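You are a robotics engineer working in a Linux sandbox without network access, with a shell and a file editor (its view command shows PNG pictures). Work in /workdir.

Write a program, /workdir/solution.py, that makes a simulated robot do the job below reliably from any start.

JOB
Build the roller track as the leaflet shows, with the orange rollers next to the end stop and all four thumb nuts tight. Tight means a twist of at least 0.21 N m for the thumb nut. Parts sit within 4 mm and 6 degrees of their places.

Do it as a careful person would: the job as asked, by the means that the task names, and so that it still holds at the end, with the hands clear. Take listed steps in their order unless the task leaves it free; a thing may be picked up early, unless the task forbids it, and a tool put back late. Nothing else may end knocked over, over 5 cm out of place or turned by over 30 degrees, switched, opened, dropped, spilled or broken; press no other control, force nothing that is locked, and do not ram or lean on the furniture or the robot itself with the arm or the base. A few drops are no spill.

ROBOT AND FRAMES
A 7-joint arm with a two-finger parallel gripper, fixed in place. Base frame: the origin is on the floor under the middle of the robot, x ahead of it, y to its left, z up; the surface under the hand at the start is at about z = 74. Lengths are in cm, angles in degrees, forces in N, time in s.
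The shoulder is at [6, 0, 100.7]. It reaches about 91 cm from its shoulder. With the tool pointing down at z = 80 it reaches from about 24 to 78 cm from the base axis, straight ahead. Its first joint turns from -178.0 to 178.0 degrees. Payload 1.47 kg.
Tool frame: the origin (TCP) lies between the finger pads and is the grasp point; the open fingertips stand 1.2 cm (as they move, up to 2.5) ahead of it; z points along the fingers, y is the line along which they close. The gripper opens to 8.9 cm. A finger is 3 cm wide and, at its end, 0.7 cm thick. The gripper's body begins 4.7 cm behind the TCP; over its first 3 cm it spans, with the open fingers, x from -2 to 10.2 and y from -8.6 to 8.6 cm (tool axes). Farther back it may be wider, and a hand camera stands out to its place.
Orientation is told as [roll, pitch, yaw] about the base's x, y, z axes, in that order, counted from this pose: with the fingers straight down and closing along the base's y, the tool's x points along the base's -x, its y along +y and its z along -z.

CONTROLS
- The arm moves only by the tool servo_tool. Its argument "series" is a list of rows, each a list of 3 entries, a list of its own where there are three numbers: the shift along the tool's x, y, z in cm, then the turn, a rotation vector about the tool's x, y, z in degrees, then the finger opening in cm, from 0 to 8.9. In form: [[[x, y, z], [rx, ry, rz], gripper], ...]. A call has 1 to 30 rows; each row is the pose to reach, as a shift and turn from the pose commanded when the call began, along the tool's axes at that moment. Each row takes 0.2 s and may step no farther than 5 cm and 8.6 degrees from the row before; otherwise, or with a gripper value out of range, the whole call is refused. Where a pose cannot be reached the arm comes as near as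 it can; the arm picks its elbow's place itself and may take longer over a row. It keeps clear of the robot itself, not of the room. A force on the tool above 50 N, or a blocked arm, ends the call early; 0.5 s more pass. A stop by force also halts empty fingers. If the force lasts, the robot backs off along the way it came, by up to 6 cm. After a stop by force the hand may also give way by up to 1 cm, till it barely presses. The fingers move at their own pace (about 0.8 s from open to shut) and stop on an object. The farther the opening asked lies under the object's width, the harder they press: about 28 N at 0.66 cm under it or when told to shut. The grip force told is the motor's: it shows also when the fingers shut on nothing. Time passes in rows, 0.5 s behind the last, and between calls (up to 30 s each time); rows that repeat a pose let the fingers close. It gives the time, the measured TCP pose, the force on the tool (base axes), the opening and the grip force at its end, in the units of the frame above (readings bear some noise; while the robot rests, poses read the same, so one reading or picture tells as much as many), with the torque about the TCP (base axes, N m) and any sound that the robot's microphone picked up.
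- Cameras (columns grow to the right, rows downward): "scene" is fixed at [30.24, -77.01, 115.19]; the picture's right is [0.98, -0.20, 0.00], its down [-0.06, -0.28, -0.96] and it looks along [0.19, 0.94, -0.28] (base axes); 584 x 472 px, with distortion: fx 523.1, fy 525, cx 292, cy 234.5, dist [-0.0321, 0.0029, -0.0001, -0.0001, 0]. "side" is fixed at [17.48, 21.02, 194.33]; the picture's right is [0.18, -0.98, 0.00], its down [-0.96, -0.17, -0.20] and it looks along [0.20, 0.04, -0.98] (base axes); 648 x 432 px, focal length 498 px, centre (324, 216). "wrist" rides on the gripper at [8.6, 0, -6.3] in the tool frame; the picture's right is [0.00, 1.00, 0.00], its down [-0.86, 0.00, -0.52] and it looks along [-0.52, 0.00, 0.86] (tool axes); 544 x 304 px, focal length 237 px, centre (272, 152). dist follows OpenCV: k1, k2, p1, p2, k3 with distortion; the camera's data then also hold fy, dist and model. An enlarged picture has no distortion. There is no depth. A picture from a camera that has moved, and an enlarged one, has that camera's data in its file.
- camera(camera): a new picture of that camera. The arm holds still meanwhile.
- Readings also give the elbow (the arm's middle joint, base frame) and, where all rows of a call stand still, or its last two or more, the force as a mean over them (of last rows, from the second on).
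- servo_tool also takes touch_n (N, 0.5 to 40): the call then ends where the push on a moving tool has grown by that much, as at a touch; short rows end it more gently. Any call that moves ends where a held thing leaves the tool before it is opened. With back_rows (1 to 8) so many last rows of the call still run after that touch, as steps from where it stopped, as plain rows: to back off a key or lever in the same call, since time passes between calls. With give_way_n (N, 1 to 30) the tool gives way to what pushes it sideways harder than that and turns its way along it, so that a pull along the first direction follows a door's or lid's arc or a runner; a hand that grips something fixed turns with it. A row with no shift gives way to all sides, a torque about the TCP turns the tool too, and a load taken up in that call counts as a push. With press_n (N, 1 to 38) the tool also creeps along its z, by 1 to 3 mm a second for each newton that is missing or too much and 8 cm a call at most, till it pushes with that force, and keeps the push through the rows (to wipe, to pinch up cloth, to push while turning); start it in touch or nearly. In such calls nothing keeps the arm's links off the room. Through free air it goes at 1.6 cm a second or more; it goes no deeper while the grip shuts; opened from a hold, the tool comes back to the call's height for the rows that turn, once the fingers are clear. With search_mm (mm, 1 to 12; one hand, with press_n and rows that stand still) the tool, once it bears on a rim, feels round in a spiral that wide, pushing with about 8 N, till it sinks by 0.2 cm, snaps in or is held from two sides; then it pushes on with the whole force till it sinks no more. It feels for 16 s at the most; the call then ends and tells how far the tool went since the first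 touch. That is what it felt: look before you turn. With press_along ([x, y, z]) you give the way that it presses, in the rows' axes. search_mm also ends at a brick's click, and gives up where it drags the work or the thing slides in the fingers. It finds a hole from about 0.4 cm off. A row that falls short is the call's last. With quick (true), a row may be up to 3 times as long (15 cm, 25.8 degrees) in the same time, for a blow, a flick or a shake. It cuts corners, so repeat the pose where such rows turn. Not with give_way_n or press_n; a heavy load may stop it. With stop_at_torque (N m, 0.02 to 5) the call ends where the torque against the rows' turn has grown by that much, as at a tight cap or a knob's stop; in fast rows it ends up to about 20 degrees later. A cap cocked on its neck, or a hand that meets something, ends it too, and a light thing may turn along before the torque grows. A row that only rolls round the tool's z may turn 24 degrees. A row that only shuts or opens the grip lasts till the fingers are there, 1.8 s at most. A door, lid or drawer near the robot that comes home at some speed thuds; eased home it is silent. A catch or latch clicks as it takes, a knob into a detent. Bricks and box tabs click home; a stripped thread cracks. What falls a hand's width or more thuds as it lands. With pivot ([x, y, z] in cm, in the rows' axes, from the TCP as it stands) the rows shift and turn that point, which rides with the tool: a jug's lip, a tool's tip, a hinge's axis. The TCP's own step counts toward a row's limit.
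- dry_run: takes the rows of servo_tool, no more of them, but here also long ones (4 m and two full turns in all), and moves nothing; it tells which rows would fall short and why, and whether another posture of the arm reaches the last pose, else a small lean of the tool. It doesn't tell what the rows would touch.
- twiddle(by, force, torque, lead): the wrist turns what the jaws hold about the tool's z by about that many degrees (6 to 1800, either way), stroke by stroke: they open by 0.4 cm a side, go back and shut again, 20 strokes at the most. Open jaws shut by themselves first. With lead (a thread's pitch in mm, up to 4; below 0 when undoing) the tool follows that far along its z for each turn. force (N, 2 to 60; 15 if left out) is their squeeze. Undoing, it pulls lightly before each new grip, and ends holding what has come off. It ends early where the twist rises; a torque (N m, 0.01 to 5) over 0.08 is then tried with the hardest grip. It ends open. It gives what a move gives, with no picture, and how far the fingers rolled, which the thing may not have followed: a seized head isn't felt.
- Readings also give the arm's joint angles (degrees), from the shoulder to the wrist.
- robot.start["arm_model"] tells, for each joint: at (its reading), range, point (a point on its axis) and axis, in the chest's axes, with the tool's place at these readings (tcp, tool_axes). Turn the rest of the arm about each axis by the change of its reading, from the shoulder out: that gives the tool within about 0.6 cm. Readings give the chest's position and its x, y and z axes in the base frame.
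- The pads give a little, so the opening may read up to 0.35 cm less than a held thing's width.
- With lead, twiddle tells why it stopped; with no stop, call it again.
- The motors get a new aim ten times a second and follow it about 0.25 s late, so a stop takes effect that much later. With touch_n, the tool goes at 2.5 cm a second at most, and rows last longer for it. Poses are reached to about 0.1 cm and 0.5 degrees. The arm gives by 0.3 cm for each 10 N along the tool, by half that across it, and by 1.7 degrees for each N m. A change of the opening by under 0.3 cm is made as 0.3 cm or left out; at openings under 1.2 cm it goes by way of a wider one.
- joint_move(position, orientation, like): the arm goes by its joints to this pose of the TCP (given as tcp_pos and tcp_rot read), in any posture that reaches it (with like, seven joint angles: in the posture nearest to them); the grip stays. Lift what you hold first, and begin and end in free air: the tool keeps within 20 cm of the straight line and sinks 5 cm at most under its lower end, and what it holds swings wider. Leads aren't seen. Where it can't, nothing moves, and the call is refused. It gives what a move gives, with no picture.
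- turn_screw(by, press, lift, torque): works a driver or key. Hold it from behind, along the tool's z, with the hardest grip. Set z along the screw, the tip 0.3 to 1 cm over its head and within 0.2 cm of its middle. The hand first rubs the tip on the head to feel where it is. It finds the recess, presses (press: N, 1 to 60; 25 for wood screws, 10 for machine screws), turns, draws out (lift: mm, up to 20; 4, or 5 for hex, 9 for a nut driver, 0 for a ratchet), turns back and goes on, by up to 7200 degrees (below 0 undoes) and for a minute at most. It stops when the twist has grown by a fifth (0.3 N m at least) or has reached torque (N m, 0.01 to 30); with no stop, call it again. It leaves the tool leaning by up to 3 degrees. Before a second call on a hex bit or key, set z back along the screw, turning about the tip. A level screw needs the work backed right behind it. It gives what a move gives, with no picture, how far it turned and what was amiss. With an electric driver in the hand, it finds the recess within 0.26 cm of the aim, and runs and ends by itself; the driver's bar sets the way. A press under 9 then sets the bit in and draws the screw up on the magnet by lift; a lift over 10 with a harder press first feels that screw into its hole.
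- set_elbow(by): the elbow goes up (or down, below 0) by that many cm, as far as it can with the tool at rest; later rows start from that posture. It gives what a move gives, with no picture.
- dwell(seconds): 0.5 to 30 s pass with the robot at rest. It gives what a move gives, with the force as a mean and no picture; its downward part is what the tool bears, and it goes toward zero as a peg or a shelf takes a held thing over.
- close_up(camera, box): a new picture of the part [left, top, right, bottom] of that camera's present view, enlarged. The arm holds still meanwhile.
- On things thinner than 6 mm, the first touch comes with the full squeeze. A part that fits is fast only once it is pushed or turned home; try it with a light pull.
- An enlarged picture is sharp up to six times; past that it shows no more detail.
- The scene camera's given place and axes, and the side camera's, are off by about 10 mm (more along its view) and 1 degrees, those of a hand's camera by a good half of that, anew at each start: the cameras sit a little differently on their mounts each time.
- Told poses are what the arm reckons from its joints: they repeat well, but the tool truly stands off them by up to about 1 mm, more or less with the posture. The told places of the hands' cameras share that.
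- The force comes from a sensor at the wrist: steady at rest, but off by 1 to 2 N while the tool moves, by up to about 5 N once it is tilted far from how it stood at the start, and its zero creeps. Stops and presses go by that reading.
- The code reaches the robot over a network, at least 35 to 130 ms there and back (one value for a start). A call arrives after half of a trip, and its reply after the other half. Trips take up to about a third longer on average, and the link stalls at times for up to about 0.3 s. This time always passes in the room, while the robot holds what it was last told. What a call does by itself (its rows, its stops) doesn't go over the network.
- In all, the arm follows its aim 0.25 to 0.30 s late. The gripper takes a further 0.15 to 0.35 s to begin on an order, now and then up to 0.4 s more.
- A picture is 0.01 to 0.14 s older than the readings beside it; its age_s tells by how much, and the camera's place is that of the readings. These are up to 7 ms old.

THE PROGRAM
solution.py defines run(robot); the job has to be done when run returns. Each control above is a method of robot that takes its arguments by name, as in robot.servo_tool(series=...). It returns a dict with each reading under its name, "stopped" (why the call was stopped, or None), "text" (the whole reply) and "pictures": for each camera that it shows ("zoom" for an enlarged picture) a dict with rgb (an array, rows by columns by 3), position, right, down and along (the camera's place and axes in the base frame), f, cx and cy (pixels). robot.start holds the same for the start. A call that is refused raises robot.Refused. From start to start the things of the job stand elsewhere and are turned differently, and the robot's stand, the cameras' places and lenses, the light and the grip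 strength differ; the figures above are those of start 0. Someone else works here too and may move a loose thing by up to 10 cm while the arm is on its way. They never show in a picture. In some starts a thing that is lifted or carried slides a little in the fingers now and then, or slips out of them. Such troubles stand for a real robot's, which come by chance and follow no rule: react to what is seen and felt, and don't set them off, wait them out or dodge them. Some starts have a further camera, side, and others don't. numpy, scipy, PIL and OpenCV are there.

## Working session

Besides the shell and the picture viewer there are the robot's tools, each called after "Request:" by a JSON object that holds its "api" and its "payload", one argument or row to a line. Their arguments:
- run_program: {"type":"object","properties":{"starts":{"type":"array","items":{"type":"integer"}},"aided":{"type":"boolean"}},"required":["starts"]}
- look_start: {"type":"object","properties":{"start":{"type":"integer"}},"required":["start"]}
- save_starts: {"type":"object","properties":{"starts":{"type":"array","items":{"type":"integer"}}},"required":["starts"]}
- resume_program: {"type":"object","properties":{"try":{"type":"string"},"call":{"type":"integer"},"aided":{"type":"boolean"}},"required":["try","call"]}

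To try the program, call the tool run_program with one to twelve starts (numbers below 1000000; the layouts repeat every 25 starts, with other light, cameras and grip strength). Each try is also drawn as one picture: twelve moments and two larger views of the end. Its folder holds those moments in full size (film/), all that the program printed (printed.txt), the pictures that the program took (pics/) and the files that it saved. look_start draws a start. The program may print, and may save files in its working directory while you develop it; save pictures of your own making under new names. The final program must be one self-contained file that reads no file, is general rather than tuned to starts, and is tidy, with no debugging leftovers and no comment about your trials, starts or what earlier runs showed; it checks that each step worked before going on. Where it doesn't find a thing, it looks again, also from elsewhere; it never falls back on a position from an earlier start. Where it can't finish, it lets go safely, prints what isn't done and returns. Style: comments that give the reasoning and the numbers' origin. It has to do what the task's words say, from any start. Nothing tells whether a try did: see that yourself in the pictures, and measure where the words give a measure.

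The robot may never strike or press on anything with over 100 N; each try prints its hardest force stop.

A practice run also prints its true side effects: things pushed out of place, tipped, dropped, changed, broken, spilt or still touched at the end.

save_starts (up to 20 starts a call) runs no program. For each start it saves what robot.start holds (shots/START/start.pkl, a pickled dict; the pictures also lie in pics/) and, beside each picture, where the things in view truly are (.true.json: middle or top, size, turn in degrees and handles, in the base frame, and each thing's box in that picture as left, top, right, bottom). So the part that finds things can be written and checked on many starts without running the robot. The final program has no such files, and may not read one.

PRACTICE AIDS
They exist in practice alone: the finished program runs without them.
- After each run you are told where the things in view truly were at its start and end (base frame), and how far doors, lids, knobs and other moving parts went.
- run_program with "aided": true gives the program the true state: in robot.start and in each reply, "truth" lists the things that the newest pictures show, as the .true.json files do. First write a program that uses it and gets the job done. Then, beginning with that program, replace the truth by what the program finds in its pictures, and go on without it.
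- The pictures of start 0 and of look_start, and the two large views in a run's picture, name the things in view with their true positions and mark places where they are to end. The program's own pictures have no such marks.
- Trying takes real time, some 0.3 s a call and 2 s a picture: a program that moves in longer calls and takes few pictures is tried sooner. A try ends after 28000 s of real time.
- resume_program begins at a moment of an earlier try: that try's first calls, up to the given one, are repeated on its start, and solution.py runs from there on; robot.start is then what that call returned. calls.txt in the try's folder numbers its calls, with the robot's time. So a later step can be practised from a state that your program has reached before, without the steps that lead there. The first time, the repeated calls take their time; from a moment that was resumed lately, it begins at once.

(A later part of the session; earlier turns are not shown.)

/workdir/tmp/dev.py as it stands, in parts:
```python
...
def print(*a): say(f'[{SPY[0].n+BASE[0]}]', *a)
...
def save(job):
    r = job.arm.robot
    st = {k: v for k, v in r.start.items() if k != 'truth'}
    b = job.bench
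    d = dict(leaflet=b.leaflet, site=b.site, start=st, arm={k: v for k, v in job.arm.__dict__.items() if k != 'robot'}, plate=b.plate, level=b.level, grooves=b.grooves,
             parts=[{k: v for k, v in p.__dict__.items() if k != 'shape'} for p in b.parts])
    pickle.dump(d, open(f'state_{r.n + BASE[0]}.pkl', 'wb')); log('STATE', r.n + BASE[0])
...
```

```bash
cd /workdir; cat src/e_bench.py src/d_arm.py
```

```text
# ---------------------------------------------------------------- knowing the bench

# For each part: length, width and bore of the patch of colour that it shows from above.
PATCHES = {'rail': (33, 2.0, 0), 'bar': (33, 2.2, 0), 'end stop': (12, 1.6, 0),
           'steel roller': (14.5, 2.7, 0), 'orange roller': (14.5, 2.7, 0),
           'sleeve': (2.0, 2.0, 0.3), 'nut': (3.0, 3.0, 0.3)}
# A part that slips from the fingers may topple: by what turn, and the patch that it then shows.
TOPPLED = {'rail': [(180 * X, (33, 2.0, 0)), (90 * X, (33, 3.4, 0)), (-90 * X, (33, 3.4, 0))],
           'bar': [(90 * X, (33, 1.6, 0))],
           'end stop': [(90 * X, (12, 6.2, 0)), (90 * Y, (6.2, 1.6, 0))],
           'sleeve': [(90 * Y, (3.0, 2.0, 0))],
           'nut': [(180 * Y, (3.0, 3.0, 0.8)), (90 * Y, (1.2, 2.9, 0)), (-90 * Y, (1.2, 2.9, 0))]}
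BENCH_TOP = box(-60, 60, -27.5, 30, -4, -PLATE_THICKNESS)  # around the plate, as far as parts may lie
LEAFLET_BOX = frame(axes=LEAN) @ frame((0, 8.5, 16)), np.array([22.5, 10, 16])  # with its prop and a margin
PLATE_BOXES = [box(-17, 17, -10, 10, -PLATE_THICKNESS, 0),
               *[box(x - 0.4, x + 0.4, y - 0.4, y + 0.4, 0, STUD_HEIGHT) for x, y in STUDS],
               *[box(13.5, 16.5, 4.0 * side, 6.7 * side, 0, 2.6) for side in (-1, 1)]]  # the stop's brackets
TRAY = box(-6.7, 6.7, -2.7, 2.7, -ROLLER_RADIUS - TRAY_THICKNESS, -ROLLER_RADIUS)  # under each roller


class Bench:
    """Where the plate and the parts are."""

    def __init__(self, arm):
        self.arm = arm
        self.level = 74.0  # as told; the calibration measures it
        self.plate = None
        self.site = None  # the plate's first pose: the bench is counted from there
        self.leaflet = None
        self.seats = []
        self.parts = []
        self.grooves = []  # the places of the rollers' tray
        self.last_seen = {}  # for each kind of part, where one went missing

    def local(self, points):
        return apply(inv(self.site), points)

    def loose(self, name):
        return [part for part in self.parts if part.name == name and not part.fitted]

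    def missing(self, *names):
        """How many parts (of these kinds) are not accounted for."""
        return sum(COUNTS[name] - sum(part.name == name for part in self.parts) for name in names or COUNTS)

    def forget(self, part):
        self.parts.remove(part)
        self.last_seen.setdefault(part.name, part.place)

    def obstacles(self, without=None):
        tray = [piece for groove in self.grooves for piece in placed(groove, [TRAY])]
        return (placed(self.site, [BENCH_TOP]) + placed(self.leaflet, [LEAFLET_BOX]) + placed(self.plate, PLATE_BOXES)
                + tray + [piece for part in self.parts if part is not without for piece in part.boxes()])

    def neighbours(self, part):
        """The loose parts that leave less than a finger's width (3) beside a part, the nearest first."""
        room = {other: clearances(skin(part.boxes()), other.boxes(), 3.0).min()
                for other in self.parts if other is not part and not other.fitted}
        return sorted((other for other in room if room[other] < 3), key=room.get)

    def free_places(self, part):
        """Where a part can be laid down with room around it, those in easiest reach first."""
        if part.name in ROLLERS:  # anywhere but in the tray it would roll off
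            poses, room = self.grooves, 0.5
            things = [piece for other in self.parts for piece in other.boxes()]
        else:
            poses = [self.site @ frame((x, y, -PLATE_THICKNESS), rot(Z * turn)) @ part.posture
                     for x in range(-42, 43, 2) for y in range(-23, 5, 3)
                     for turn in range(0, 180 if part.upright else 360, 90)]
            corners = skin(part.boxes(np.eye(4)), 99)
            poses = [pose for pose in poses if self.local(apply(pose, corners))[:, 1].min() > -25]  # 2.5 from the edge
            things, room = self.obstacles()[1:], 3.2 if part.name in RINGS else 2.5
            if part.name in ('rail', 'end stop') and not part.upright:  # where it lies may be all the room there is
                things, room = self.obstacles(part)[1:], 0.7
        poses = sorted(poses, key=lambda pose: abs(norm((pose[:3, 3] - self.arm.shoulder)[:2]) - 50))
        return [pose for pose in poses if clearances(skin(part.boxes(pose), 1.5), things, room).min() >= room]

    def locate_plate(self):
        arm = self.arm
        arm.opening = 0.8  # nearly shut, the fingers hide least
        arm.move(shifted(arm.aim, Z * max(2, self.level + 42 - arm.aim[2, 3])))
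        for k, heading in enumerate((10, -30, 50, -70, 90, 30, -10, -50, 70)):
            target = np.r_[(arm.shoulder + 52 * rot(Z * heading)[:, 0])[:2], self.level]
            (arm.move if k else arm.unwind)(arm.facing(target, 52))
            plate = find_plate(arm.overview(), self.level)
            if plate is not None:
                return self.calibrate(frame([*plate[:2, 3], self.level + PLATE_THICKNESS],
                                            rot(Z * bearing(plate[:3, 0]))))
        raise Trouble('the base plate is not to be seen')

    def calibrate(self, plate):
        """The plate is seen from eight sides; only the true mount makes all views agree."""
        arm, views, sightings = self.arm, [], []
        for along, distance, swing, pitch in ((-14, 36, 0, 25), (4, 34, 100, 28), (-4, 27, 70, 0),
                                              (-10, 26, 0, 0), (10, 26, 0, 0), (4, 27, -70, 0),
                                              (-4, 34, -100, 28), (14, 36, 0, 25)):
            arm.move(arm.facing(apply(plate, along * X), distance, swing, pitch))
            pair = [arm.close_up(placed(plate, [box(0, x, -11, 11, 0, 3)])) for x in (-18, 18)]
            seen, quality = match_plate(pair, plate)
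            if quality > 0.45:
                views += pair
                sightings.append((pair[0].told, inv(pair[0].pose) @ seen))
        if len(sightings) < 5:
            raise Trouble('the base plate was not seen well enough')
        self.plate, arm.mount, miss = calibrate(views, *reconcile(sightings, plate))
        self.level = self.plate[2, 3] - PLATE_THICKNESS
        if miss > 0.06:  # a pixel in these views
            raise Trouble('the views of the base plate disagree')
        self.site, self.seats = self.plate, leaflet_steps(self.plate)

    def locate_leaflet(self, views):
        pose, axes = self.site @ frame((0, 19, -PLATE_THICKNESS)), self.site[:3, :3]
        pose = search(LEAFLET, pose, views, (14, 8, 0, 0, 0, 16), axes, step=0.4)
        pose = search(LEAFLET, pose, views, (0.6, 0.6, 0, 0, 0, 1), axes, step=0.15)
        pose, quality = refine(LEAFLET, pose, views, (1, 1, 0, 0, 0, 1))
        if quality < 0.35:  # more than the wood's grain gives by chance
            raise Trouble('the leaflet is not to be seen')
        self.leaflet = pose

    def see_track(self, views, screens=(), anywhere=False):
        """The plate's pose, measured with all that is fitted to it, and how far that puts the
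        studs from where they were (inf if the views don't show the track)."""
        track, pose = Shape(PLATE.half, (0, 0, 0)), self.plate
        track.include(PLATE, np.eye(4))
        for part in self.parts:
            if part.fitted:
                track.include(part.shape, inv(self.plate) @ part.pose)
        if anywhere:
            pose = search(track, pose, views, (12, 12, 0, 0, 0, 30), screens=screens, step=0.6)
        pose = search(track, pose, views, (0.75, 0.75, 0, 0, 0, 1.5), screens=screens, step=0.15)
        pose, quality = refine(track, pose, views, (1, 1, 0, 0, 0, 1), screens=screens)
        moved = norm(apply(pose - self.plate, [(x, y, 0) for x, y in STUDS]), axis=1).max()
        return pose, moved if quality > 0.4 else np.inf

    def move_track(self, pose):
        for thing in self.seats + [part for part in self.parts if part.fitted]:
            thing.pose = pose @ inv(self.plate) @ thing.pose
        self.plate = pose

    def recognise(self, views):
        """Brings the loose parts up to date: those in sight are checked, missing ones sought."""
        for part in [part for part in self.parts if not part.fitted]:
            if self.in_sight(part, views, self.obstacles(part)) and self.measure(part, views)[1] < part.shape.enough:
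                self.forget(part)
        corners = apply(self.site, skin([BENCH_TOP], 999))
        plan = Map(views, corners.min(0), corners.max(0))
        for name in filter(self.missing, SHAPES):
            found = [(colour + self.examine(part, views), part) for colour, part in self.candidates(name, plan)]
            for merit, part in sorted(found, key=lambda entry: -entry[0]):
                if merit > 1.05 and self.missing(name) and self.vacant(part):  # colour and edges must both agree
                    self.parts.append(part)
        for part in self.loose('steel roller') + self.loose('orange roller'):
            if (len(self.grooves) < len(SLOTS) and abs(self.local(part.place)[2] - ROLLER_RADIUS) < 0.4
                    and all(gap(part.pose, groove)[0] > 2 for groove in self.grooves)):
                self.grooves.append(part.pose)
        self.last_seen = {name: place for name, place in self.last_seen.items() if self.missing(name)}

    def on_plate(self, place):
        return (abs(apply(inv(self.plate), [*place, 0])[:2]) < PLATE.half[:2]).all()

    def bases(self, name, place):
        """How high over the bench a loose part may rest there.  Rollers come in a tray."""
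        if self.on_plate(place):
            return [PLATE_THICKNESS]
        if name not in ROLLERS:
            return [0]
        in_tray = len(self.grooves) < len(SLOTS) or any(norm(place - groove[:2, 3]) < 2 for groove in self.grooves)
        return [TRAY_THICKNESS] if in_tray else [0, TRAY_THICKNESS]

    def candidates(self, name, plan):
        """The patches that have a part's colour and size: how well (0 to 1), and the part there."""
        for turn, patch in [(0 * Y, PATCHES[name]), *TOPPLED.get(name, ())]:
            posture = Part(name, frame(axes=rot(turn))).posture
            # The outline lies on top, but on a cylinder that lies on its side it runs at mid-height.
            rolls = name in ROLLERS or (name in RINGS and turn[1] % 180)
            outline = TRAY_THICKNESS * (name in ROLLERS) + posture[2, 3] * (1 if rolls else 2)
            for place, heading, colour in plan.peaks(plan.of(name, self.level + outline), *patch, COUNTS[name] + 6):
                for base in self.bases(name, place):
                    yield colour, Part(name, frame([*place, self.level + base], rot(Z * heading)) @ posture)

    def examine(self, part, views):
        """Fits a candidate's edges.  Tells the share that was found, or 0 if it can't be the part."""
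        if not self.vacant(part):
            return 0
        spans = (0.6, 0.6, 0, 0, 0, 0 if part.round else 15) if part.name in RINGS else (1.5, 0.9, 0, 0, 0, 3)
        part.pose = search(part.shape, part.pose, views, spans, rot(Z * part.heading), step=0.15)
        part.pose, quality = self.measure(part, views)
        # From above, a rail on its teeth differs from an upright one only in showing no slots.
        if part.name == 'rail' and part.inverted:
            quality *= refine(teeth_shape(-Z), part.pose, views, (1, 0, 0, 0, 0, 0))[1] <= 0.25
        return quality * (quality > part.shape.enough and self.in_sight(part, views))

    def outlines(self, name, place, view):
        """Level parts that look like something within 12 of a place, the best likeness first.  Steel
        is as grey as the plate, so rollers are sought everywhere instead of by their colour."""
        if name in ROLLERS:
            parts = [Part(name, frame(place, rot(Z * heading)) @ frame(across * Y))
                     for heading, across in itertools.product(range(0, 180, 10), range(-12, 13, 3))]
        else:
            parts = [part for _, part in self.candidates(name, Map([view], place - 35, place + 35))]
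        likeness = {}
        for part in parts:
            axes = rot(Z * part.heading)
            pose = search(part.shape, part.pose, [view], (12, 1.5, 0, 0, 0, 5), axes, step=0.25)
            part.pose, likeness[part] = refine(part.shape, pose, [view], (1, 1, 1, 0, 3, 2), axes)
        return sorted(parts, key=lambda part: -likeness[part])

    def recognise_fallen(self, name, place, views):
        """Seeks a long part that has come down on other things near a place.  The first view,
        from above, shows where it may lie; the others add its height, slope and roll."""
        rolls, fits, screens = name not in ROLLERS, {}, self.obstacles()[1:]

        def fit(pose, spans):
            part = Part(name, pose, askew=True)
            axes, sight = rot(Z * part.heading), unit(views[0].eye - part.place)
            pose = search(part.shape, pose, views, spans, np.c_[axes[:, :2], sight], step=0.25)
            part.pose, quality = refine(part.shape, pose, views, (1, 1, 1, 15 * rolls, 2, 2), axes, screens)
            fits[part] = quality * self.vacant(part)

        for part, roll in itertools.product(self.outlines(name, place, views[0])[:25], (-20, 0, 20) if rolls else (0,)):
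            fit(turned(part.pose, roll * part.pose[:3, 0], part.place), (0.5, 0.25, 3.5, 0, 20, 2))
        for part in sorted(fits, key=fits.get)[-8:]:  # at the right height, its place and heading show better
            fit(part.pose, (0.75, 0.75, 0.75, 0, 4, 6))
        found = [part for part in fits if fits[part] > 0.55 and self.in_sight(part, views, self.obstacles())]
        if found and not self.plain_to_see(max(found, key=fits.get)):
            self.parts.append(max(found, key=fits.get))

    def plain_to_see(self, part):
        """Whether the usual search will find a part: it rests squarely (within 3 degrees and 0.4)
        on the bench, the tray or the plate, and is not as grey as what it lies on."""
        height = part.place[2] - self.level - part.posture[2, 3]
        return (angle_between(part.pose[2, :3], part.posture[2, :3]) < 3
                and min(abs(height - base) for base in self.bases(part.name, part.place[:2])) < 0.4
                and not (part.name == 'steel roller' and self.on_plate(part.place[:2])))

    def in_sight(self, part, views, screens=()):
        """Whether both ends of a part show; else nothing tells where it lies along its length."""
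        ends = apply(part.pose, part.shape.half * np.array([[1, 0, 1], [-1, 0, 1]]))
        return np.any([view.shows(ends, screens) for view in views], axis=0).all()

    def vacant(self, part):
        """Whether a part can lie there: on the bench, and not inside something known."""
        x, y, _ = self.local(part.place)
        things = self.obstacles(part)[1:]
        return abs(x) < 60 and -27.5 < y < 30 and clearances(part.place[None], things).min() > 0.5

    def measure(self, part, views):
        leeway = (1, 1, 0, 0, 0, 0 if part.round else 2)
        return refine(part.shape, part.pose, views, leeway, screens=self.obstacles(part)[1:])

# ---------------------------------------------------------------- moving

LEAST_SPARE = 0.3  # of the arm's reach; stretched further, it no longer follows its rows


class Arm:
    """The arm in base-frame poses.  Rows count from the commanded pose, so that is kept."""

    def __init__(self, robot):
        self.robot, self.reading = robot, robot.start
        self.model = {key: np.array(value) for key, value in robot.start['arm_model'].items()}
        self.chest = frame(robot.start['chest position'], np.array(robot.start['chest axes']).T)
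        self.rest = frame(self.model['tcp'], Rotation.from_matrix(self.model['tool_axes'].T).as_matrix())
        self.shoulder = apply(self.chest, self.model['point'][1])
        self.aim = self.chest @ self.rest
        self.opening = min(8.9, self.width)
        self.tool_to_camera = inv(self.aim) @ camera_pose(robot.start['pictures']['wrist'])
        self.mount = np.eye(4)  # from the camera's told pose to its true one

    @property
    def pose(self):
        turn = Rotation.from_euler('xyz', self.reading['tcp_rot'], degrees=True).as_matrix()
        return frame(self.reading['tcp_pos'], turn @ np.diag([-1.0, 1, -1]))

    @property
    def width(self):
        return self.reading['gripper_width']

    @property
    def force(self):
        return np.array(self.reading['force'])

    @property
    def moment(self):
        return np.array(self.reading['moment'])

    def outward(self, place):
        return bearing(place - self.shoulder)

    def swing(self, pose):
        """The camera's heading, counted from straight away from the robot.  The last joint
        ends 175 degrees either way from there."""
        return wrap(bearing(pose[:3, 0]) - self.outward(pose[:3, 3]))

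    def joints_for(self, pose):
        """Joint angles with the elbow up and over the line to the hand, or None."""
        goal = inv(self.chest) @ pose
        joints = np.array([self.outward(pose[:3, 3]), 20, 0, 90, 0, 65, -self.swing(pose)])
        for _ in range(40):
            chain, axes, pivots = np.eye(4), [], []
            turns = Rotation.from_rotvec(self.model['axis'] * (joints - self.model['at'])[:, None], degrees=True)
            for axis, pivot, turn in zip(self.model['axis'], self.model['point'], turns.as_matrix()):
                axes.append(chain[:3, :3] @ axis)
                pivots.append(apply(chain, pivot))
                chain = chain @ frame(pivot - turn @ pivot, turn)
            tool = chain @ self.rest
            error = np.r_[(goal - tool)[:3, 3] / 30, np.radians(rotvec(goal[:3, :3] @ tool[:3, :3].T))]
            if norm(error) < 1e-3:
                low, high = self.model['range'].T
                return joints if ((joints > low + 5) & (joints < high - 5)).all() else None
            jacobian = np.c_[np.cross(axes, tool[:3, 3] - pivots) / 30, axes].T
            step = jacobian.T @ np.linalg.solve(jacobian @ jacobian.T + 0.002 * np.eye(6), error)
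            joints = joints + np.degrees(step) * min(1, 0.4 / norm(step))
        return None

    def spare(self, pose):
        """How much farther the arm could stretch.  By the arm's model, upper arm and forearm
        make 64.88, and the wrist lies 24.68 up the tool's axis and 7.6 beside it."""
        way = pose[:3, 3] - 24.68 * pose[:3, 2] - self.shoulder
        along = way @ pose[:3, 2]
        return 64.88 - np.hypot(along, np.sqrt(way @ way - along ** 2) - 7.6)

    def reaches(self, pose, spare=1.0):
        """Whether the pose has reach to spare and keeps the wrist bent (straight, it is singular)."""
        if self.spare(pose) < spare or abs(self.swing(pose)) > 140:
            return False
        joints = self.joints_for(pose)
        return joints is not None and joints[5] > 22

    def within(self, pose):
        """The pose, drawn in towards the robot if it is out of reach."""
        while self.spare(pose) < LEAST_SPARE and norm((pose[:3, 3] - self.shoulder)[:2]) > 20:
            pose = shifted(pose, -0.1 * rot(Z * self.outward(pose[:3, 3]))[:, 0])
        return pose

    def between(self, start, end, step):
        """Poses along a straight line; the hand turns the way that its last joint allows."""
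        turn = wrap(self.outward(end[:3, 3]) - self.outward(start[:3, 3])) + self.swing(end) - self.swing(start)
        lean = rotvec(start[:3, :3].T @ rot(-Z * turn) @ end[:3, :3])
        way = end[:3, 3] - start[:3, 3]
        count = int(np.ceil(max(norm(way) / step, (abs(turn) + norm(lean)) / min(8.3, 2.25 * step), 1e-6)))
        return [frame(start[:3, 3] + way * k, rot(Z * turn * k) @ start[:3, :3] @ rot(lean * k))
                for k in np.arange(1, count + 1) / count]

    def path(self, goals, step):
        return [pose for a, b in zip([self.aim, *goals], goals) for pose in self.between(a, b, step)]

    def follow(self, poses, **options):
        """Runs through the poses, one a row.  Tells why it stopped early, if it did."""
        while poses:
            rows = []
            for pose in poses[:30]:
                change = inv(self.aim) @ pose
                rows.append([change[:3, 3].tolist(), rotvec(change[:3, :3]).tolist(), float(self.opening)])
                if norm(rows[-1][1]) > 160:
                    break
            self.reading = self.robot.servo_tool(series=rows, **options)
            if self.reading['stopped']:
                self.aim = self.pose
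                return self.reading['stopped']
            self.aim, poses = poses[len(rows) - 1], poses[len(rows):]
        return None

    def move(self, *goals, step=3.5, **options):
        """Through free air and to rest: the last pose is held while the arm catches up.  Where
        the straight way leads out of reach, as when a leaning hand swings round, it bends inwards."""
        for _ in range(2):
            way = [self.within(pose) for pose in self.path(goals, step)[:-1]] + [goals[-1]]
            stopped = self.follow(self.path(way, 1.05 * step) + [goals[-1]] * 3, **options)
            if stopped:
                raise Trouble(stopped)
            # Stops and presses shift the commanded pose; at rest the readings show where it is.
            distance, angle = gap(self.pose, goals[-1])
            if distance < 0.25 and angle < 1.5:
                error = inv(self.aim) @ self.pose
                self.aim = self.aim @ frame(0.6 * error[:3, 3], rot(0.6 * rotvec(error[:3, :3])))
                return
            self.aim, goals = self.pose, goals[-1:]
        if distance > 0.6 or angle > 3:
            raise Trouble('the arm fell short')

    def feel(self, force, shift=0.0, **options):
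        """Presses straight down with this force, while the hand moves sideways by `shift`."""
        down, goal = (-Z @ self.aim[:3, :3]).tolist(), shifted(self.aim, shift)
        stopped = self.follow(self.path([goal], 0.25) + [goal] * 4, press_n=force, press_along=down, **options)
        self.aim = self.pose
        return stopped

    def grip(self, opening):
        self.opening = opening
        self.follow([self.aim] * 4)

    def let_go(self, opening):
        """Opens the fingers and backs them off along their length."""
        self.grip(min(opening, 8.9))
        self.move(*[self.within(self.aim @ frame(-back * Z)) for back in (2, 4)], step=1.5)

    @property
    def twist(self):
        """How far the upper arm is turned from its plain posture.  Rows let this creep, until
        the arm would meet the body or a joint its end."""
        return abs(self.reading['joint angles'][2])

    def raise_elbow(self):
        if self.twist > 25:
            self.reading = self.robot.set_elbow(by=30)

    def unwind(self, pose):
        """To a pose high in free air, with the joints in their plain posture."""
        turn = Rotation.from_matrix(pose[:3, :3] @ np.diag([-1.0, 1, -1])).as_euler('xyz', degrees=True)
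        self.reading = self.robot.joint_move(position=pose[:3, 3].tolist(), orientation=turn.tolist(),
                                             like=self.joints_for(pose).tolist())
        self.aim = pose
        self.move(pose)

    def facing(self, target, distance, swing=0, pitch=31):
        """A tool pose from which the camera looks at the target (at pitch 31, straight down).
        Where that is out of reach, the hand leans outwards or inwards as far as it has to."""
        away = self.outward(target)
        for lean in sorted(range(-60, 61, 4), key=abs):
            axes = rot(-lean * rot(Z * away)[:, 1]) @ tool_axes(away + swing, pitch)
            pose = frame(target - axes @ (self.tool_to_camera[:3, 3] + distance * self.tool_to_camera[:3, 2]), axes)
            if self.reaches(pose):
                return pose
        raise Trouble('no viewpoint within reach')

    def picture(self, left, top, right, bottom):
        reply = self.robot.close_up(camera='wrist', box=[float(v) for v in (left, top, right, bottom)])
        return View(reply['pictures']['zoom'], self.mount, self.tool_to_camera, self.width)

    def overview(self, tiles=1):
        """All that the camera sees; in more tiles it shows more detail."""
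        size = np.array(self.robot.start['pictures']['wrist']['rgb'].shape[1::-1])
        tile = size * min(1, 1.04 / tiles)  # tiles overlap a little
        corners = itertools.product(*np.linspace((0, 0), size - tile, tiles).T)
        return [self.picture(*corner, *(corner + tile)) for corner in corners]

    def close_up(self, boxes):
        """A picture just large enough for as much of the boxes as is in sight."""
        whole = View(self.robot.start['pictures']['wrist'], self.mount, self.tool_to_camera, self.width)
        whole.told = self.pose @ self.tool_to_camera
        whole.correct(self.mount)
        pixels = np.clip(whole.project(skin(boxes, 3)), 0, whole.size)
        half = whole.size * np.clip((np.ptp(pixels, axis=0) / whole.size).max() + 0.03, 1 / 5, 1) / 2
        middle = np.clip((pixels.min(0) + pixels.max(0)) / 2, half, whole.size - half)
        return self.picture(*(middle - half), *(middle + half))
```

```bash
cd /workdir; cat src/f_plan.py; sed -n 395,420p runs/063_start14/calls.txt | cut -c1-260
```

```text
# ---------------------------------------------------------------- choosing a grasp

PINCH = 0.9  # held no deeper than this, a rail or bar can rock between the fingertips
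# For each part: its width between the pads; how far over its middle the fingers' depth is
# counted from; the depths to try, best first; and how far from its middle it may be held.
GRIPS = {'rail': (2.0, RAIL_HEIGHT / 2, (2.4, PINCH), 4), 'bar': (2.2, BAR_HEIGHT / 2, (1.35, PINCH), 4),
         'end stop': (1.6, STOP_HEIGHT / 2, (1.9,), 2),
         'steel roller': (2.7, 0, (0.85, 0.6, 0.4), 6), 'orange roller': (2.7, 0, (0.85, 0.6, 0.4), 6),
         'sleeve': (2.0, SLEEVE_HEIGHT / 2, (2.0,), 0), 'nut': (2.9, NUT_HEIGHT / 2, (1.3,), 0),
         'rail on its side': (RAIL_HEIGHT, 1.0, (1.75, 1.0), 4), 'bar on its side': (BAR_HEIGHT, 1.1, (1.9, PINCH), 4),
         'end stop on its side': (STOP_HEIGHT, 0.8, (1.35,), 2), 'end stop on end': (1.6, 6.0, (1.9,), 0),
         'axle': (0.8, 0, (1.6, 1.2), 0)}
LONG = ('rail', 'bar')  # these go onto two studs at once
THREAD_LENGTH, THREAD_PLAY = 1.75, 0.21  # a stud's threaded end, and the play of a hole on it
FREE_TILT = 2.0  # what the play on the plain shank allows a rail
NUT_OPENING = 3.8
TIP_GAP = 0.2  # between the bench and fingertips that go as deep as they can
# Set down this far aslant, a rail on its teeth or a bar on its side settles a quarter turn further.
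TIPPING = {'rail': 40, 'bar on its side': 46}  # they balance at 29 and 36
# To stand other toppled parts up: the axis and width between the pads; how much wider they may
# open; the hand's pitches to start from (90 further on, the camera has to clear the bench); and
# how high the fingertips are before and after.  A rail has to turn about its length, so it is
# held by its middle tooth: the fingertips, 0.7 thick, just fit the slots.  The end stop is too
# long for that, so it is first stood on end; held near its top, it stays clear of the palm.
QUARTER_TURNS = {'sleeve': (1, 2.0, 1.2, (54,), (0, 0)), 'nut': (1, 2.9, 1.2, (54,), (0, 0)),
                 'rail on its side': (0, SLOTS[1] - SLOTS[0] - SLOT_WIDTH, SLOT_WIDTH - 0.7, (54, 46, 62),
                                      (0, RAIL_HEIGHT - SLOT_DEPTH)),
                 'end stop on its side': (2, STOP_HEIGHT, 1.2, (54, 46), (0, 8.5)),
                 'end stop on end': (1, 1.6, 1.2, (54, 46), (7.5, 3.0))}


class Seat:
    """A place for a part, and how far above it the part is clear of everything."""

    def __init__(self, name, pose, rise):
        self.name, self.pose, self.rise = name, pose, rise
        self.part = None
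        self.twist = 0.0  # what a nut in it has been seen to bear


class Grasp:
    """`hold` is the part's pose in the tool frame; `start` and `end` are its poses when it is
    taken and let go, as the hand sees them (a round part looks the same from many sides)."""

    def __init__(self, part, seat, hold, start, end, width, opening):
        self.part, self.seat, self.hold, self.start, self.end = part, seat, hold, start, end
        self.width, self.opening = width, opening
        self.taken = None  # the tool's pose at the grip
        self.bias, self.quality = np.eye(4), 0.8  # of the camera's first sight of it in the fingers


def bears_roller(hold):
    """Whether a roller's weight (2 N) can't turn it out of the pads.  They touch it along a line;
    with a friction of 0.4 at the weakest grip (20 N), that bears a lever of twice its length."""
    along = np.arange(-7.3, 7.35, 0.1)
    x, _, z = apply(hold, along[:, None] * X).T
    line = along[(abs(x) < 1.65) & (z < fingertip(2 * ROLLER_RADIUS))]
    return len(line) > 10 and abs(line.mean()) < 2 * 0.1 * len(line)


def holds(name):
    """The ways to hold a part, plainest first: (cost, hold, depth).  A pitch keeps the pads flat on it."""
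    width, anchor, depths, farthest = GRIPS[name]
    ways = []
    for pitch, offset, depth in itertools.product(range(-40, 41, 5), range(-farthest, farthest + 1, 2), depths):
        axes = tool_axes(0, pitch)
        past = (depth - 1.6 * abs(axes[2, 0])) / -axes[2, 2]  # the pad's lower corner is at that depth
        tool = frame([offset, 0, anchor] - (fingertip(width) - past) * axes[:, 2], axes)
        if past > (-0.3 if name in ROLLERS else 0.3):  # the pad's middle line has to get about that far
            ways.append((abs(pitch) / 20 + abs(offset) / 3 + 0.7 * depths.index(depth), inv(tool), depth))
    return sorted(ways, key=lambda way: way[0])


def lying_as(part):
    if part.upright or part.inverted or part.name in RINGS + ROLLERS:
        return part.name
    return part.name + (' on end' if part.on_end else ' on its side')


def toppled_holds(part):
    """The same for a toppled part, which is only carried.  A ring is taken from straight above."""
    if part.name in RINGS:
        tcp = Z * (TIP_GAP + fingertip(GRIPS[part.name][0]) - part.posture[2, 3])
        ways = [(0, inv(frame(tcp, tool_axes(0))), 0)]
    else:
        ways = holds(lying_as(part))
    return [(cost, hold @ frame(axes=rot(Z * turn) @ part.posture[:3, :3]), depth)
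            for cost, hold, depth in ways for turn in (0, 180)]


def likenesses(name, pose):
    """The poses in which a part would look just the same, and how awkward each is."""
    turns = range(0, 360, 15) if name in RINGS else (0, 180)
    rolls = sorted(range(-45, 46, 5), key=abs) if name in ROLLERS else (0,)
    return [(abs(roll) / 15, pose @ frame(axes=rot(Z * turn) @ rot(X * roll))) for roll in rolls for turn in turns]


def hand_skin(opening):
    return np.vstack([skin(finger_boxes(opening), 0.8), HAND_SKIN])


class Planner:
    def __init__(self, arm, bench):
        self.arm, self.bench = arm, bench
        self.shunned = []  # tool poses at which something went wrong

    def rocked(self, name, pose, hold, tilt, play):
        """The tool pose with the hand tipped about a rail's or bar's length.  The part tips
        along as far as its play on the studs allows; for the rest it rocks in the fingers."""
        half, along = SHAPES[name].half[2], self.bench.plate[:3, 0]
        engaged = np.clip(self.bench.plate[2, 3] + STUD_HEIGHT - pose[2, 3] + half, 0, 2 * half)
        allowed = min(tilt, np.degrees(np.arctan2(play, engaged)))
        part = turned(pose, along * allowed, pose[:3, 3] + Z * (engaged / 2 - half))
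        return turned(part @ inv(hold), along * (tilt - allowed), apply(part, Z * (half - PINCH / 2)))

    def tool_for(self, name, pose, hold):
        """The tool pose that has a part at this pose, and the tilt that this takes where the
        far studs lie beyond the upright hand's reach."""
        if name not in LONG:
            return pose @ inv(hold), 0
        for tilt in np.arange(0, 25, 0.25):
            tool = self.rocked(name, pose, hold, tilt, THREAD_PLAY)
            if self.arm.spare(tool) > LEAST_SPARE + np.clip((tilt - FREE_TILT) / 3, 0, 1):  # rocking takes some room
                break
        return tool, tilt

    def strain(self, tools, hand, obstacles):
        """How awkward it is to be at these poses; inf if the arm can't or the hand would touch."""
        if min(map(self.arm.spare, tools)) < LEAST_SPARE or not self.arm.reaches(tools[0], LEAST_SPARE):
            return np.inf
        room = np.ones(len(obstacles))
        for tool in tools:
            room = np.minimum(room, clearances(apply(tool, hand), obstacles))
            if room.min() < 0.12:
                return np.inf
        return (4 * (np.maximum(0.6 - room, 0) ** 2).sum() + (self.arm.swing(tools[0]) / 130) ** 4
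                + max(0, 1 - self.arm.spare(tools[0]))
                + sum(1.5 for pose in self.shunned if np.less(gap(pose, tools[0]), (6, 20)).all()))

    def blindness(self, tool, name, pose, obstacles):
        """The share of a part's top that is hidden from the camera just before and after the grip."""
        eye = apply(tool @ frame(-4 * Z), self.arm.tool_to_camera[:3, 3])
        marks = apply(pose, Z * SHAPES[name].half[2] + 0.7 * np.array([X, -X, Y, -Y]))
        return hidden(marks, eye, obstacles).mean()

    def stance(self, seat, hold, opening, obstacles, most_tilt, limit):
        """The cheapest way to have the hand at a seat, back out and lift: (cost, part's pose)."""
        hand, best = hand_skin(opening), None
        ways = likenesses(seat.name, seat.pose)
        for cost, alike in sorted(ways, key=lambda way: way[0] + abs(self.arm.swing(way[1] @ inv(hold))) / 1000):
            if cost >= limit:
                break
            tools, tilts = zip(*[self.tool_for(seat.name if most_tilt else None, shifted(alike, Z * up), hold)
                                 for up in (0, 1.2, seat.rise + 0.7)])
            if tilts[-1] <= most_tilt:
                backs = [tools[0] @ frame(-back * Z) for back in (1.2, 4)]
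                if most_tilt:  # once it is off a fitted part, the hand may draw in
                    backs[1] = self.arm.within(backs[1])
                cost += min(tilts[-1], 4) / 2 + self.strain([*tools, *backs], hand, obstacles)
                if cost < limit:
                    cost += 4 * self.blindness(tools[0], seat.name, alike, obstacles)
                if cost < limit:
                    limit, best = cost, alike
        return (np.inf, None) if best is None else (limit, best)

    def grasp(self, part, seat, on_track=True, limit=10.0):
        """The best grasp for bringing the part to the seat, or None."""
        obstacles, width, best = self.bench.obstacles(part), GRIPS[lying_as(part)][0], None
        for cost, hold, depth in holds(part.name) if part.upright else toppled_holds(part):
            if cost >= limit:
                break
            if part.name in ROLLERS and not bears_roller(hold):
                continue
            most_tilt = on_track * (20 if depth == PINCH else FREE_TILT)
            placing, end = self.stance(seat, hold, width + 0.6, obstacles, most_tilt, limit - cost)
            for extra, opening in ((0, width + 1.2), (0.4, width + 0.6)) if end is not None else ():
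                total = cost + placing + extra
                taking, start = self.stance(Seat(part.name, part.pose, 3.3), hold, opening, obstacles, 0, limit - total)
                if start is not None:
                    limit = total + taking
                    best = Grasp(part, seat, hold, start, end, width, opening)
        return best

    def quarter_turn(self, part, pose):
        """The best grasp for turning a part that lies like this a quarter turn towards upright,
        on the spot and about the line between the pads; or None."""
        axis, width, play, pitches, floors = QUARTER_TURNS[lying_as(part)]
        obstacles, best, limit = self.bench.obstacles(part), None, 8.0
        hand, fingers = hand_skin(width + play), skin(finger_boxes(width), 99)
        for pitch, side, (_, start) in itertools.product(pitches, (-90, 90), likenesses(part.name, pose)):
            before, after = (tool_axes(bearing(start[:3, axis]) + side, angle) for angle in (pitch, pitch - 90))
            turn = after @ before.T
            axes = turn @ start[:3, :3]
            if abs(start[2, axis]) > 0.1 or (part.name in ('rail', 'nut') and axes[2, 2] < start[2, 2]):
                continue
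            # The TCP's place follows from how low the fingertips may go before and after.  Ending
            # 0.5 high lets the pads reach that much further, across a ring's middle.
            heights = abs(np.array([start[2, :3], axes[2]])) @ part.shape.half + [0, 0.5]
            end = frame(start[:3, 3] + Z * (heights[1] - heights[0]), axes)
            rises = TIP_GAP + np.array(floors) - heights - [(fingers @ tool[2]).min() for tool in (before, after)]
            hold = inv(frame(start[:3, 3] + np.linalg.solve([Z, turn[2], before[:, 1]], [*rises, 0]), before)) @ start
            cost = sum(self.strain([tool, tool @ frame(-4 * Z)], hand, obstacles)
                       for tool in (start @ inv(hold), end @ inv(hold)))
            if cost < limit and clearances(skin(part.boxes(end)), obstacles[1:]).min() > 0.3:
                limit, best = cost, Grasp(part, Seat(part.name, end, 2.0), hold, start, end, width, width + play)
        return best

    def slide(self, part):
        """The best grasp for drawing a roller nearer along its length, or None.  Up to 5.3 from its
        middle the tray bears the weight, so any hold will do, even on the axle, 0.5 from the body."""
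        obstacles, best, limit = self.bench.obstacles(part), None, 16.0
        nearer = part.pose[:3, 0] * np.sign(part.pose[:3, 0] @ (self.arm.shoulder - part.place))
        groove = min(self.bench.grooves, key=lambda groove: gap(groove, part.pose)[0], default=part.pose)
        drawn = np.clip((part.pose - groove)[:3, 3] @ nearer, 0, 5.3)
        on_axle = [(cost + 2.5, hold @ frame(9.4 * X), depth) for cost, hold, depth in holds('axle')
                   if hold[2, 0] > -0.01]  # the hand must not lean over the body
        for width, ways in ((GRIPS[part.name][0], holds(part.name)), (GRIPS['axle'][0], on_axle)):
            hand = hand_skin(width + 0.7)
            for (cost, hold, _), (extra, start) in itertools.product(ways, likenesses(part.name, part.pose)):
                strain = 0
                for way in np.arange(0, 5.31 - drawn, 0.53):
                    if cost + extra + strain + 1.5 * drawn >= limit:
                        break
                    end = shifted(start, way * nearer)
                    tool = end @ inv(hold)
                    strain = max(strain, self.strain([tool, tool @ frame(-4 * Z)], hand, obstacles))
                    total = cost + extra + strain + 1.5 * (5.3 - way)
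                    if way > 1 and total < limit:
                        limit, best = total, Grasp(part, Seat(part.name, end, 0), hold, start, end, width, width + 0.7)
        return best

    def errand(self, part):
        """A grasp that leaves a part nearer, clear of its neighbours or nearer to upright."""
        grasp, places = None, self.bench.free_places(part)
        if not part.upright and lying_as(part) in TIPPING:
            places = [shifted(turned(pose, TIPPING[lying_as(part)] * side * pose[:3, 0], pose[:3, 3]), 0.25 * Z)
                      for pose in places[:6] for side in (1, -1)] + places
        elif not part.upright:
            grasp = None if part.askew else self.quarter_turn(part, part.pose)
            places = (pose for pose in places if self.quarter_turn(part, pose))
        grasps = (self.grasp(part, Seat(part.name, pose, 2.0), on_track=False, limit=14) for pose in places)
        grasp = grasp or next(filter(None, itertools.islice(grasps, 16)), None)
        return self.slide(part) if grasp is None and part.name in ROLLERS else grasp

    def drag(self, part):
        """For a flat part: a tool pose with the shut fingers just over its middle, and the shift
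        sideways that gives it the most room; or None."""
        obstacles, hand, side = self.bench.obstacles(part), hand_skin(0), rot(Z * part.heading)[:, 1]
        room = {way: clearances(skin(part.boxes(shifted(part.pose, way * side))), obstacles[1:], 2.0).min()
                for way in sorted(np.arange(-3, 3.1, 0.25), key=abs)}
        way, height = max(room, key=room.get), part.posture[2, 3]
        if part.name in RINGS or height > 1.1 or room[way] < room[0] + 0.4:  # a taller one would tip
            return None
        for pitch, turn in itertools.product(sorted(range(-30, 31, 5), key=abs), (0, 180)):
            axes = tool_axes(part.heading + turn, pitch)
            tip = axes @ [-1.6 * np.sign(pitch), 0, fingertip(0)]  # the lowest point
            tool = frame(part.place + Z * (height + 0.6) - tip, axes)
            if self.strain([tool, shifted(tool, way * side), shifted(tool, 3 * Z)], hand, obstacles) < 2.5:
                return tool, way * side
        return None

    def stroke(self, seat):
        """Tool poses 4 degrees apart that turn a seated nut clockwise by up to 152 degrees.
        At a far stud the hand leans, so it has to swing about the stud, not its own axis."""
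        obstacles, hand = self.bench.obstacles(seat.part), hand_skin(NUT_OPENING)
        away = self.arm.outward(seat.pose[:3, 3])
        for halves, (_, hold, _) in itertools.product(((76, 60, 44), (28, 16)), holds('nut')):
            for half, middle in itertools.product(halves, (0, 20, -20, 40, -40)):
                tools = [frame(seat.pose[:3, 3], rot(Z * (away + middle - turn))) @ inv(hold)
                         for turn in range(-half, half + 1, 4)]
                if all(self.strain([tool, shifted(tool, Z), shifted(tool, Z) @ frame(-3 * Z)], hand, obstacles) < 2.5
                       for tool in tools[::-2]):
                    return tools
        raise Trouble('there is no room to turn the nut')


def leaflet_steps(plate):
    """The seats in the leaflet's order; of each kind the far ones come first."""
    def seat(name, x, y, height, rise=None, turn=0):
        half = SHAPES[name].half[2]
        return Seat(name, plate @ frame((x, y, height), rot(Z * turn)), rise or STUD_HEIGHT - height + half)

    sleeves, bars = RAIL_HEIGHT + SLEEVE_HEIGHT / 2, RAIL_HEIGHT + SLEEVE_HEIGHT + BAR_HEIGHT / 2
    return [*[seat('rail', 0, y, RAIL_HEIGHT / 2) for y in (STUD_Y, -STUD_Y)],
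            *[seat('steel roller' if k < 4 else 'orange roller', x, 0, ROLLER_AXIS_HEIGHT,
                   RAIL_HEIGHT - ROLLER_AXIS_HEIGHT + ROLLER_RADIUS, 90) for k, x in enumerate(SLOTS)],
            seat('end stop', STUD_X, 0, STOP_HEIGHT / 2, 2.6, 90),
            *[seat('sleeve', x, y, sleeves) for x, y in STUDS],
            *[seat('bar', 0, y, bars) for y in (STUD_Y, -STUD_Y)],
            *[seat('nut', x, y, bars + (BAR_HEIGHT + NUT_HEIGHT) / 2) for x, y in STUDS]]
395 719.8 s close_up
396 719.9 s close_up
397 719.9 s close_up
398 720.0 s close_up
399 725.9 s servo_tool
400 726.0 s close_up
401 727.5 s servo_tool
402 730.5 s servo_tool
403 732.3 s servo_tool
404 732.3 s close_up
405 735.0 s servo_tool
406 736.6 s servo_tool
407 738.6 s servo_tool
408 743.6 s servo_tool
409 743.7 s close_up
410 743.8 s close_up
411 743.8 s close_up
412 743.9 s close_up
413 748.5 s servo_tool
414 748.5 s close_up
415 748.6 s close_up
416 748.6 s close_up
417 748.7 s close_up
418 753.3 s servo_tool
419 753.4 s close_up
420 753.4 s close_up
```

```bash
cd /workdir; ls runs/063_start14 runs/063_start14/film; ls runs/063_start14/pics | wc -l; ls runs/063_start14/pics | sed -n '1,10p'; ls runs/063_start14/pics | grep -E '^(39[0-9]|40[0-9]|41[0-9])_'; cat runs/063_start14/*.txt | grep -v -E '^[0-9]+ [0-9.]+ s' | head -40
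```

```text
runs/063_start14:
calls.txt
film
film.png
pics
printed.txt
solution.py

runs/063_start14/film:
00_0s.png
01_45s.png
02_133s.png
03_203s.png
04_298s.png
05_423s.png
06_657s.png
07_916s.png
08_1142s.png
09_1334s.png
10_1650s.png
11_1894s.png
774
000_scene.json
000_scene.png
000_side.json
000_side.png
000_wrist.json
000_wrist.png
005_zoom.json
005_zoom.png
007_zoom.json
007_zoom.png
390_zoom.json
390_zoom.png
391_zoom.json
391_zoom.png
392_zoom.json
392_zoom.png
394_zoom.json
394_zoom.png
398_zoom.json
398_zoom.png
401_zoom.json
401_zoom.png
402_zoom.json
402_zoom.png
406_zoom.json
406_zoom.png
409_zoom.json
409_zoom.png
412_zoom.json
412_zoom.png
414_zoom.json
414_zoom.png
415_zoom.json
415_zoom.png
416_zoom.json
416_zoom.png
417_zoom.json
417_zoom.png
Trouble: stopped in row 11: the held thing left the tool; the commanded pose is now the measured one
Trouble: the nut cannot be gripped as its place needs
Trouble: the nut cannot be gripped as its place needs
Trouble: the nut cannot be gripped as its place needs
Trouble: the nut is not where it was
Trouble: the nut cannot be gripped as its place needs
Trouble: the nut is not where it was
Stopped: six tries at one step have failed
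Not done: fit nut
```

```bash
cd /workdir; cat > tmp/mont.py <<'EOF'
import sys
from PIL import Image, ImageDraw
def mont(files, out, w=520, cols=3):
    ims=[]
    for f in files:
        im=Image.open(f).convert('RGB'); im=im.resize((w,int(im.height*w/im.width)))
        ImageDraw.Draw(im).text((4,4),f.split('/')[-1],fill=(255,0,0)); ims.append(im)
    h=max(i.height for i in ims); rows=(len(ims)+cols-1)//cols
    M=Image.new('RGB',(w*cols,h*rows))
    for k,i in enumerate(ims): M.paste(i,((k%cols)*w,(k//cols)*h))
    M.save(out)
if __name__=='__main__': mont(sys.argv[2:],sys.argv[1])
EOF
P=runs/063_start14/pics; python3 tmp/mont.py tmp/m.png $P/{390,391,392,394,398,401,402,406,409}_zoom.png; ls $P | grep png | tail -60 | tr '\n' ' '
```

```text
888_zoom.png 889_zoom.png 890_zoom.png 891_zoom.png 896_zoom.png 897_zoom.png 898_zoom.png 899_zoom.png 901_zoom.png 902_zoom.png 903_zoom.png 904_zoom.png 906_zoom.png 907_zoom.png 908_zoom.png 909_zoom.png 913_zoom.png 914_zoom.png 915_zoom.png 916_zoom.png 919_zoom.png 920_zoom.png 921_zoom.png 922_zoom.png 924_zoom.png 925_zoom.png 926_zoom.png 927_zoom.png 931_zoom.png 932_zoom.png 933_zoom.png 934_zoom.png 936_zoom.png 937_zoom.png 938_zoom.png 939_zoom.png 944_zoom.png 945_zoom.png 946_zoom.png 947_zoom.png 949_zoom.png 950_zoom.png 951_zoom.png 952_zoom.png 954_zoom.png 955_zoom.png 956_zoom.png 957_zoom.png 959_zoom.png 960_zoom.png 961_zoom.png 962_zoom.png 964_zoom.png 965_zoom.png 966_zoom.png 967_zoom.png 969_zoom.png 970_zoom.png 971_zoom.png 972_zoom.png 
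```

View /workdir/tmp/m.png

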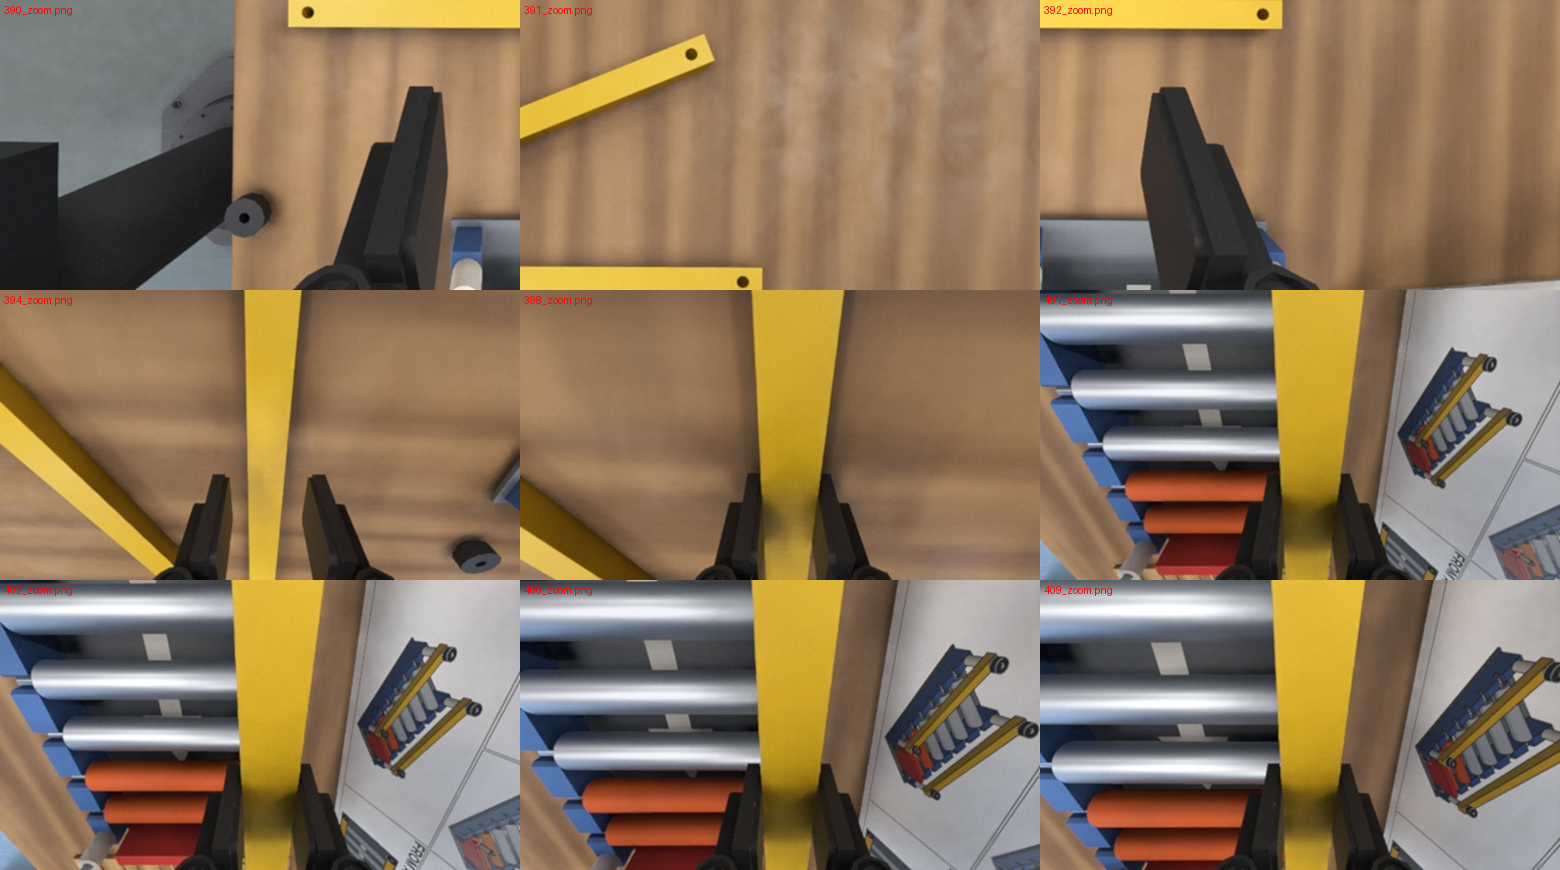

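```bash
cd /workdir; P=runs/063_start14/pics; cat $P/390_zoom.json; echo; grep -c close_up runs/063_start14/calls.txt; python3 - <<'EOF'
import glob
calls=[l.split() for l in open('/workdir/runs/063_start14/calls.txt') if l[0].isdigit()]
cu=[c for c in calls if c[3]=='close_up']
pics=sorted(glob.glob('/workdir/runs/063_start14/pics/*_zoom.png'))
print(len(cu),len(pics))
for c,p in zip(cu,pics):
    if 715<float(c[1])<760: print(c,p[-12:])
EOF
```

```text
{"position": [57.27, 34.2, 109.94], "right": [1.0, 0.008, 0.0034], "down": [0.008, -1.0, 0.0019], "along": [0.0034, -0.0019, -1.0], "f": 455.4, "cx": 523.0, "cy": 11.7, "age_s": 0.035}
384
384 384
['395', '719.8', 's', 'close_up'] 436_zoom.png
['396', '719.9', 's', 'close_up'] 437_zoom.png
['397', '719.9', 's', 'close_up'] 438_zoom.png
['398', '720.0', 's', 'close_up'] 439_zoom.png
['400', '726.0', 's', 'close_up'] 441_zoom.png
['404', '732.3', 's', 'close_up'] 446_zoom.png
['409', '743.7', 's', 'close_up'] 451_zoom.png
['410', '743.8', 's', 'close_up'] 452_zoom.png
['411', '743.8', 's', 'close_up'] 453_zoom.png
['412', '743.9', 's', 'close_up'] 454_zoom.png
['414', '748.5', 's', 'close_up'] 456_zoom.png
['415', '748.6', 's', 'close_up'] 457_zoom.png
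['416', '748.6', 's', 'close_up'] 458_zoom.png
['417', '748.7', 's', 'close_up'] 459_zoom.png
['419', '753.4', 's', 'close_up'] 461_zoom.png
['420', '753.4', 's', 'close_up'] 462_zoom.png
['421', '753.5', 's', 'close_up'] 463_zoom.png
['422', '753.5', 's', 'close_up'] 464_zoom.png
['424', '757.4', 's', 'close_up'] 466_zoom.png
['425', '757.5', 's', 'close_up'] 467_zoom.png
['426', '757.5', 's', 'close_up'] 468_zoom.png
['427', '757.6', 's', 'close_up'] 469_zoom.png
```

```bash
cd /workdir; P=runs/063_start14/pics; python3 tmp/mont.py tmp/m.png $P/{436,437,438,439,441,446}_zoom.png $P/000_scene.png $P/000_side.png runs/063_start14/film/07_916s.png
```

```text
(no output)
```

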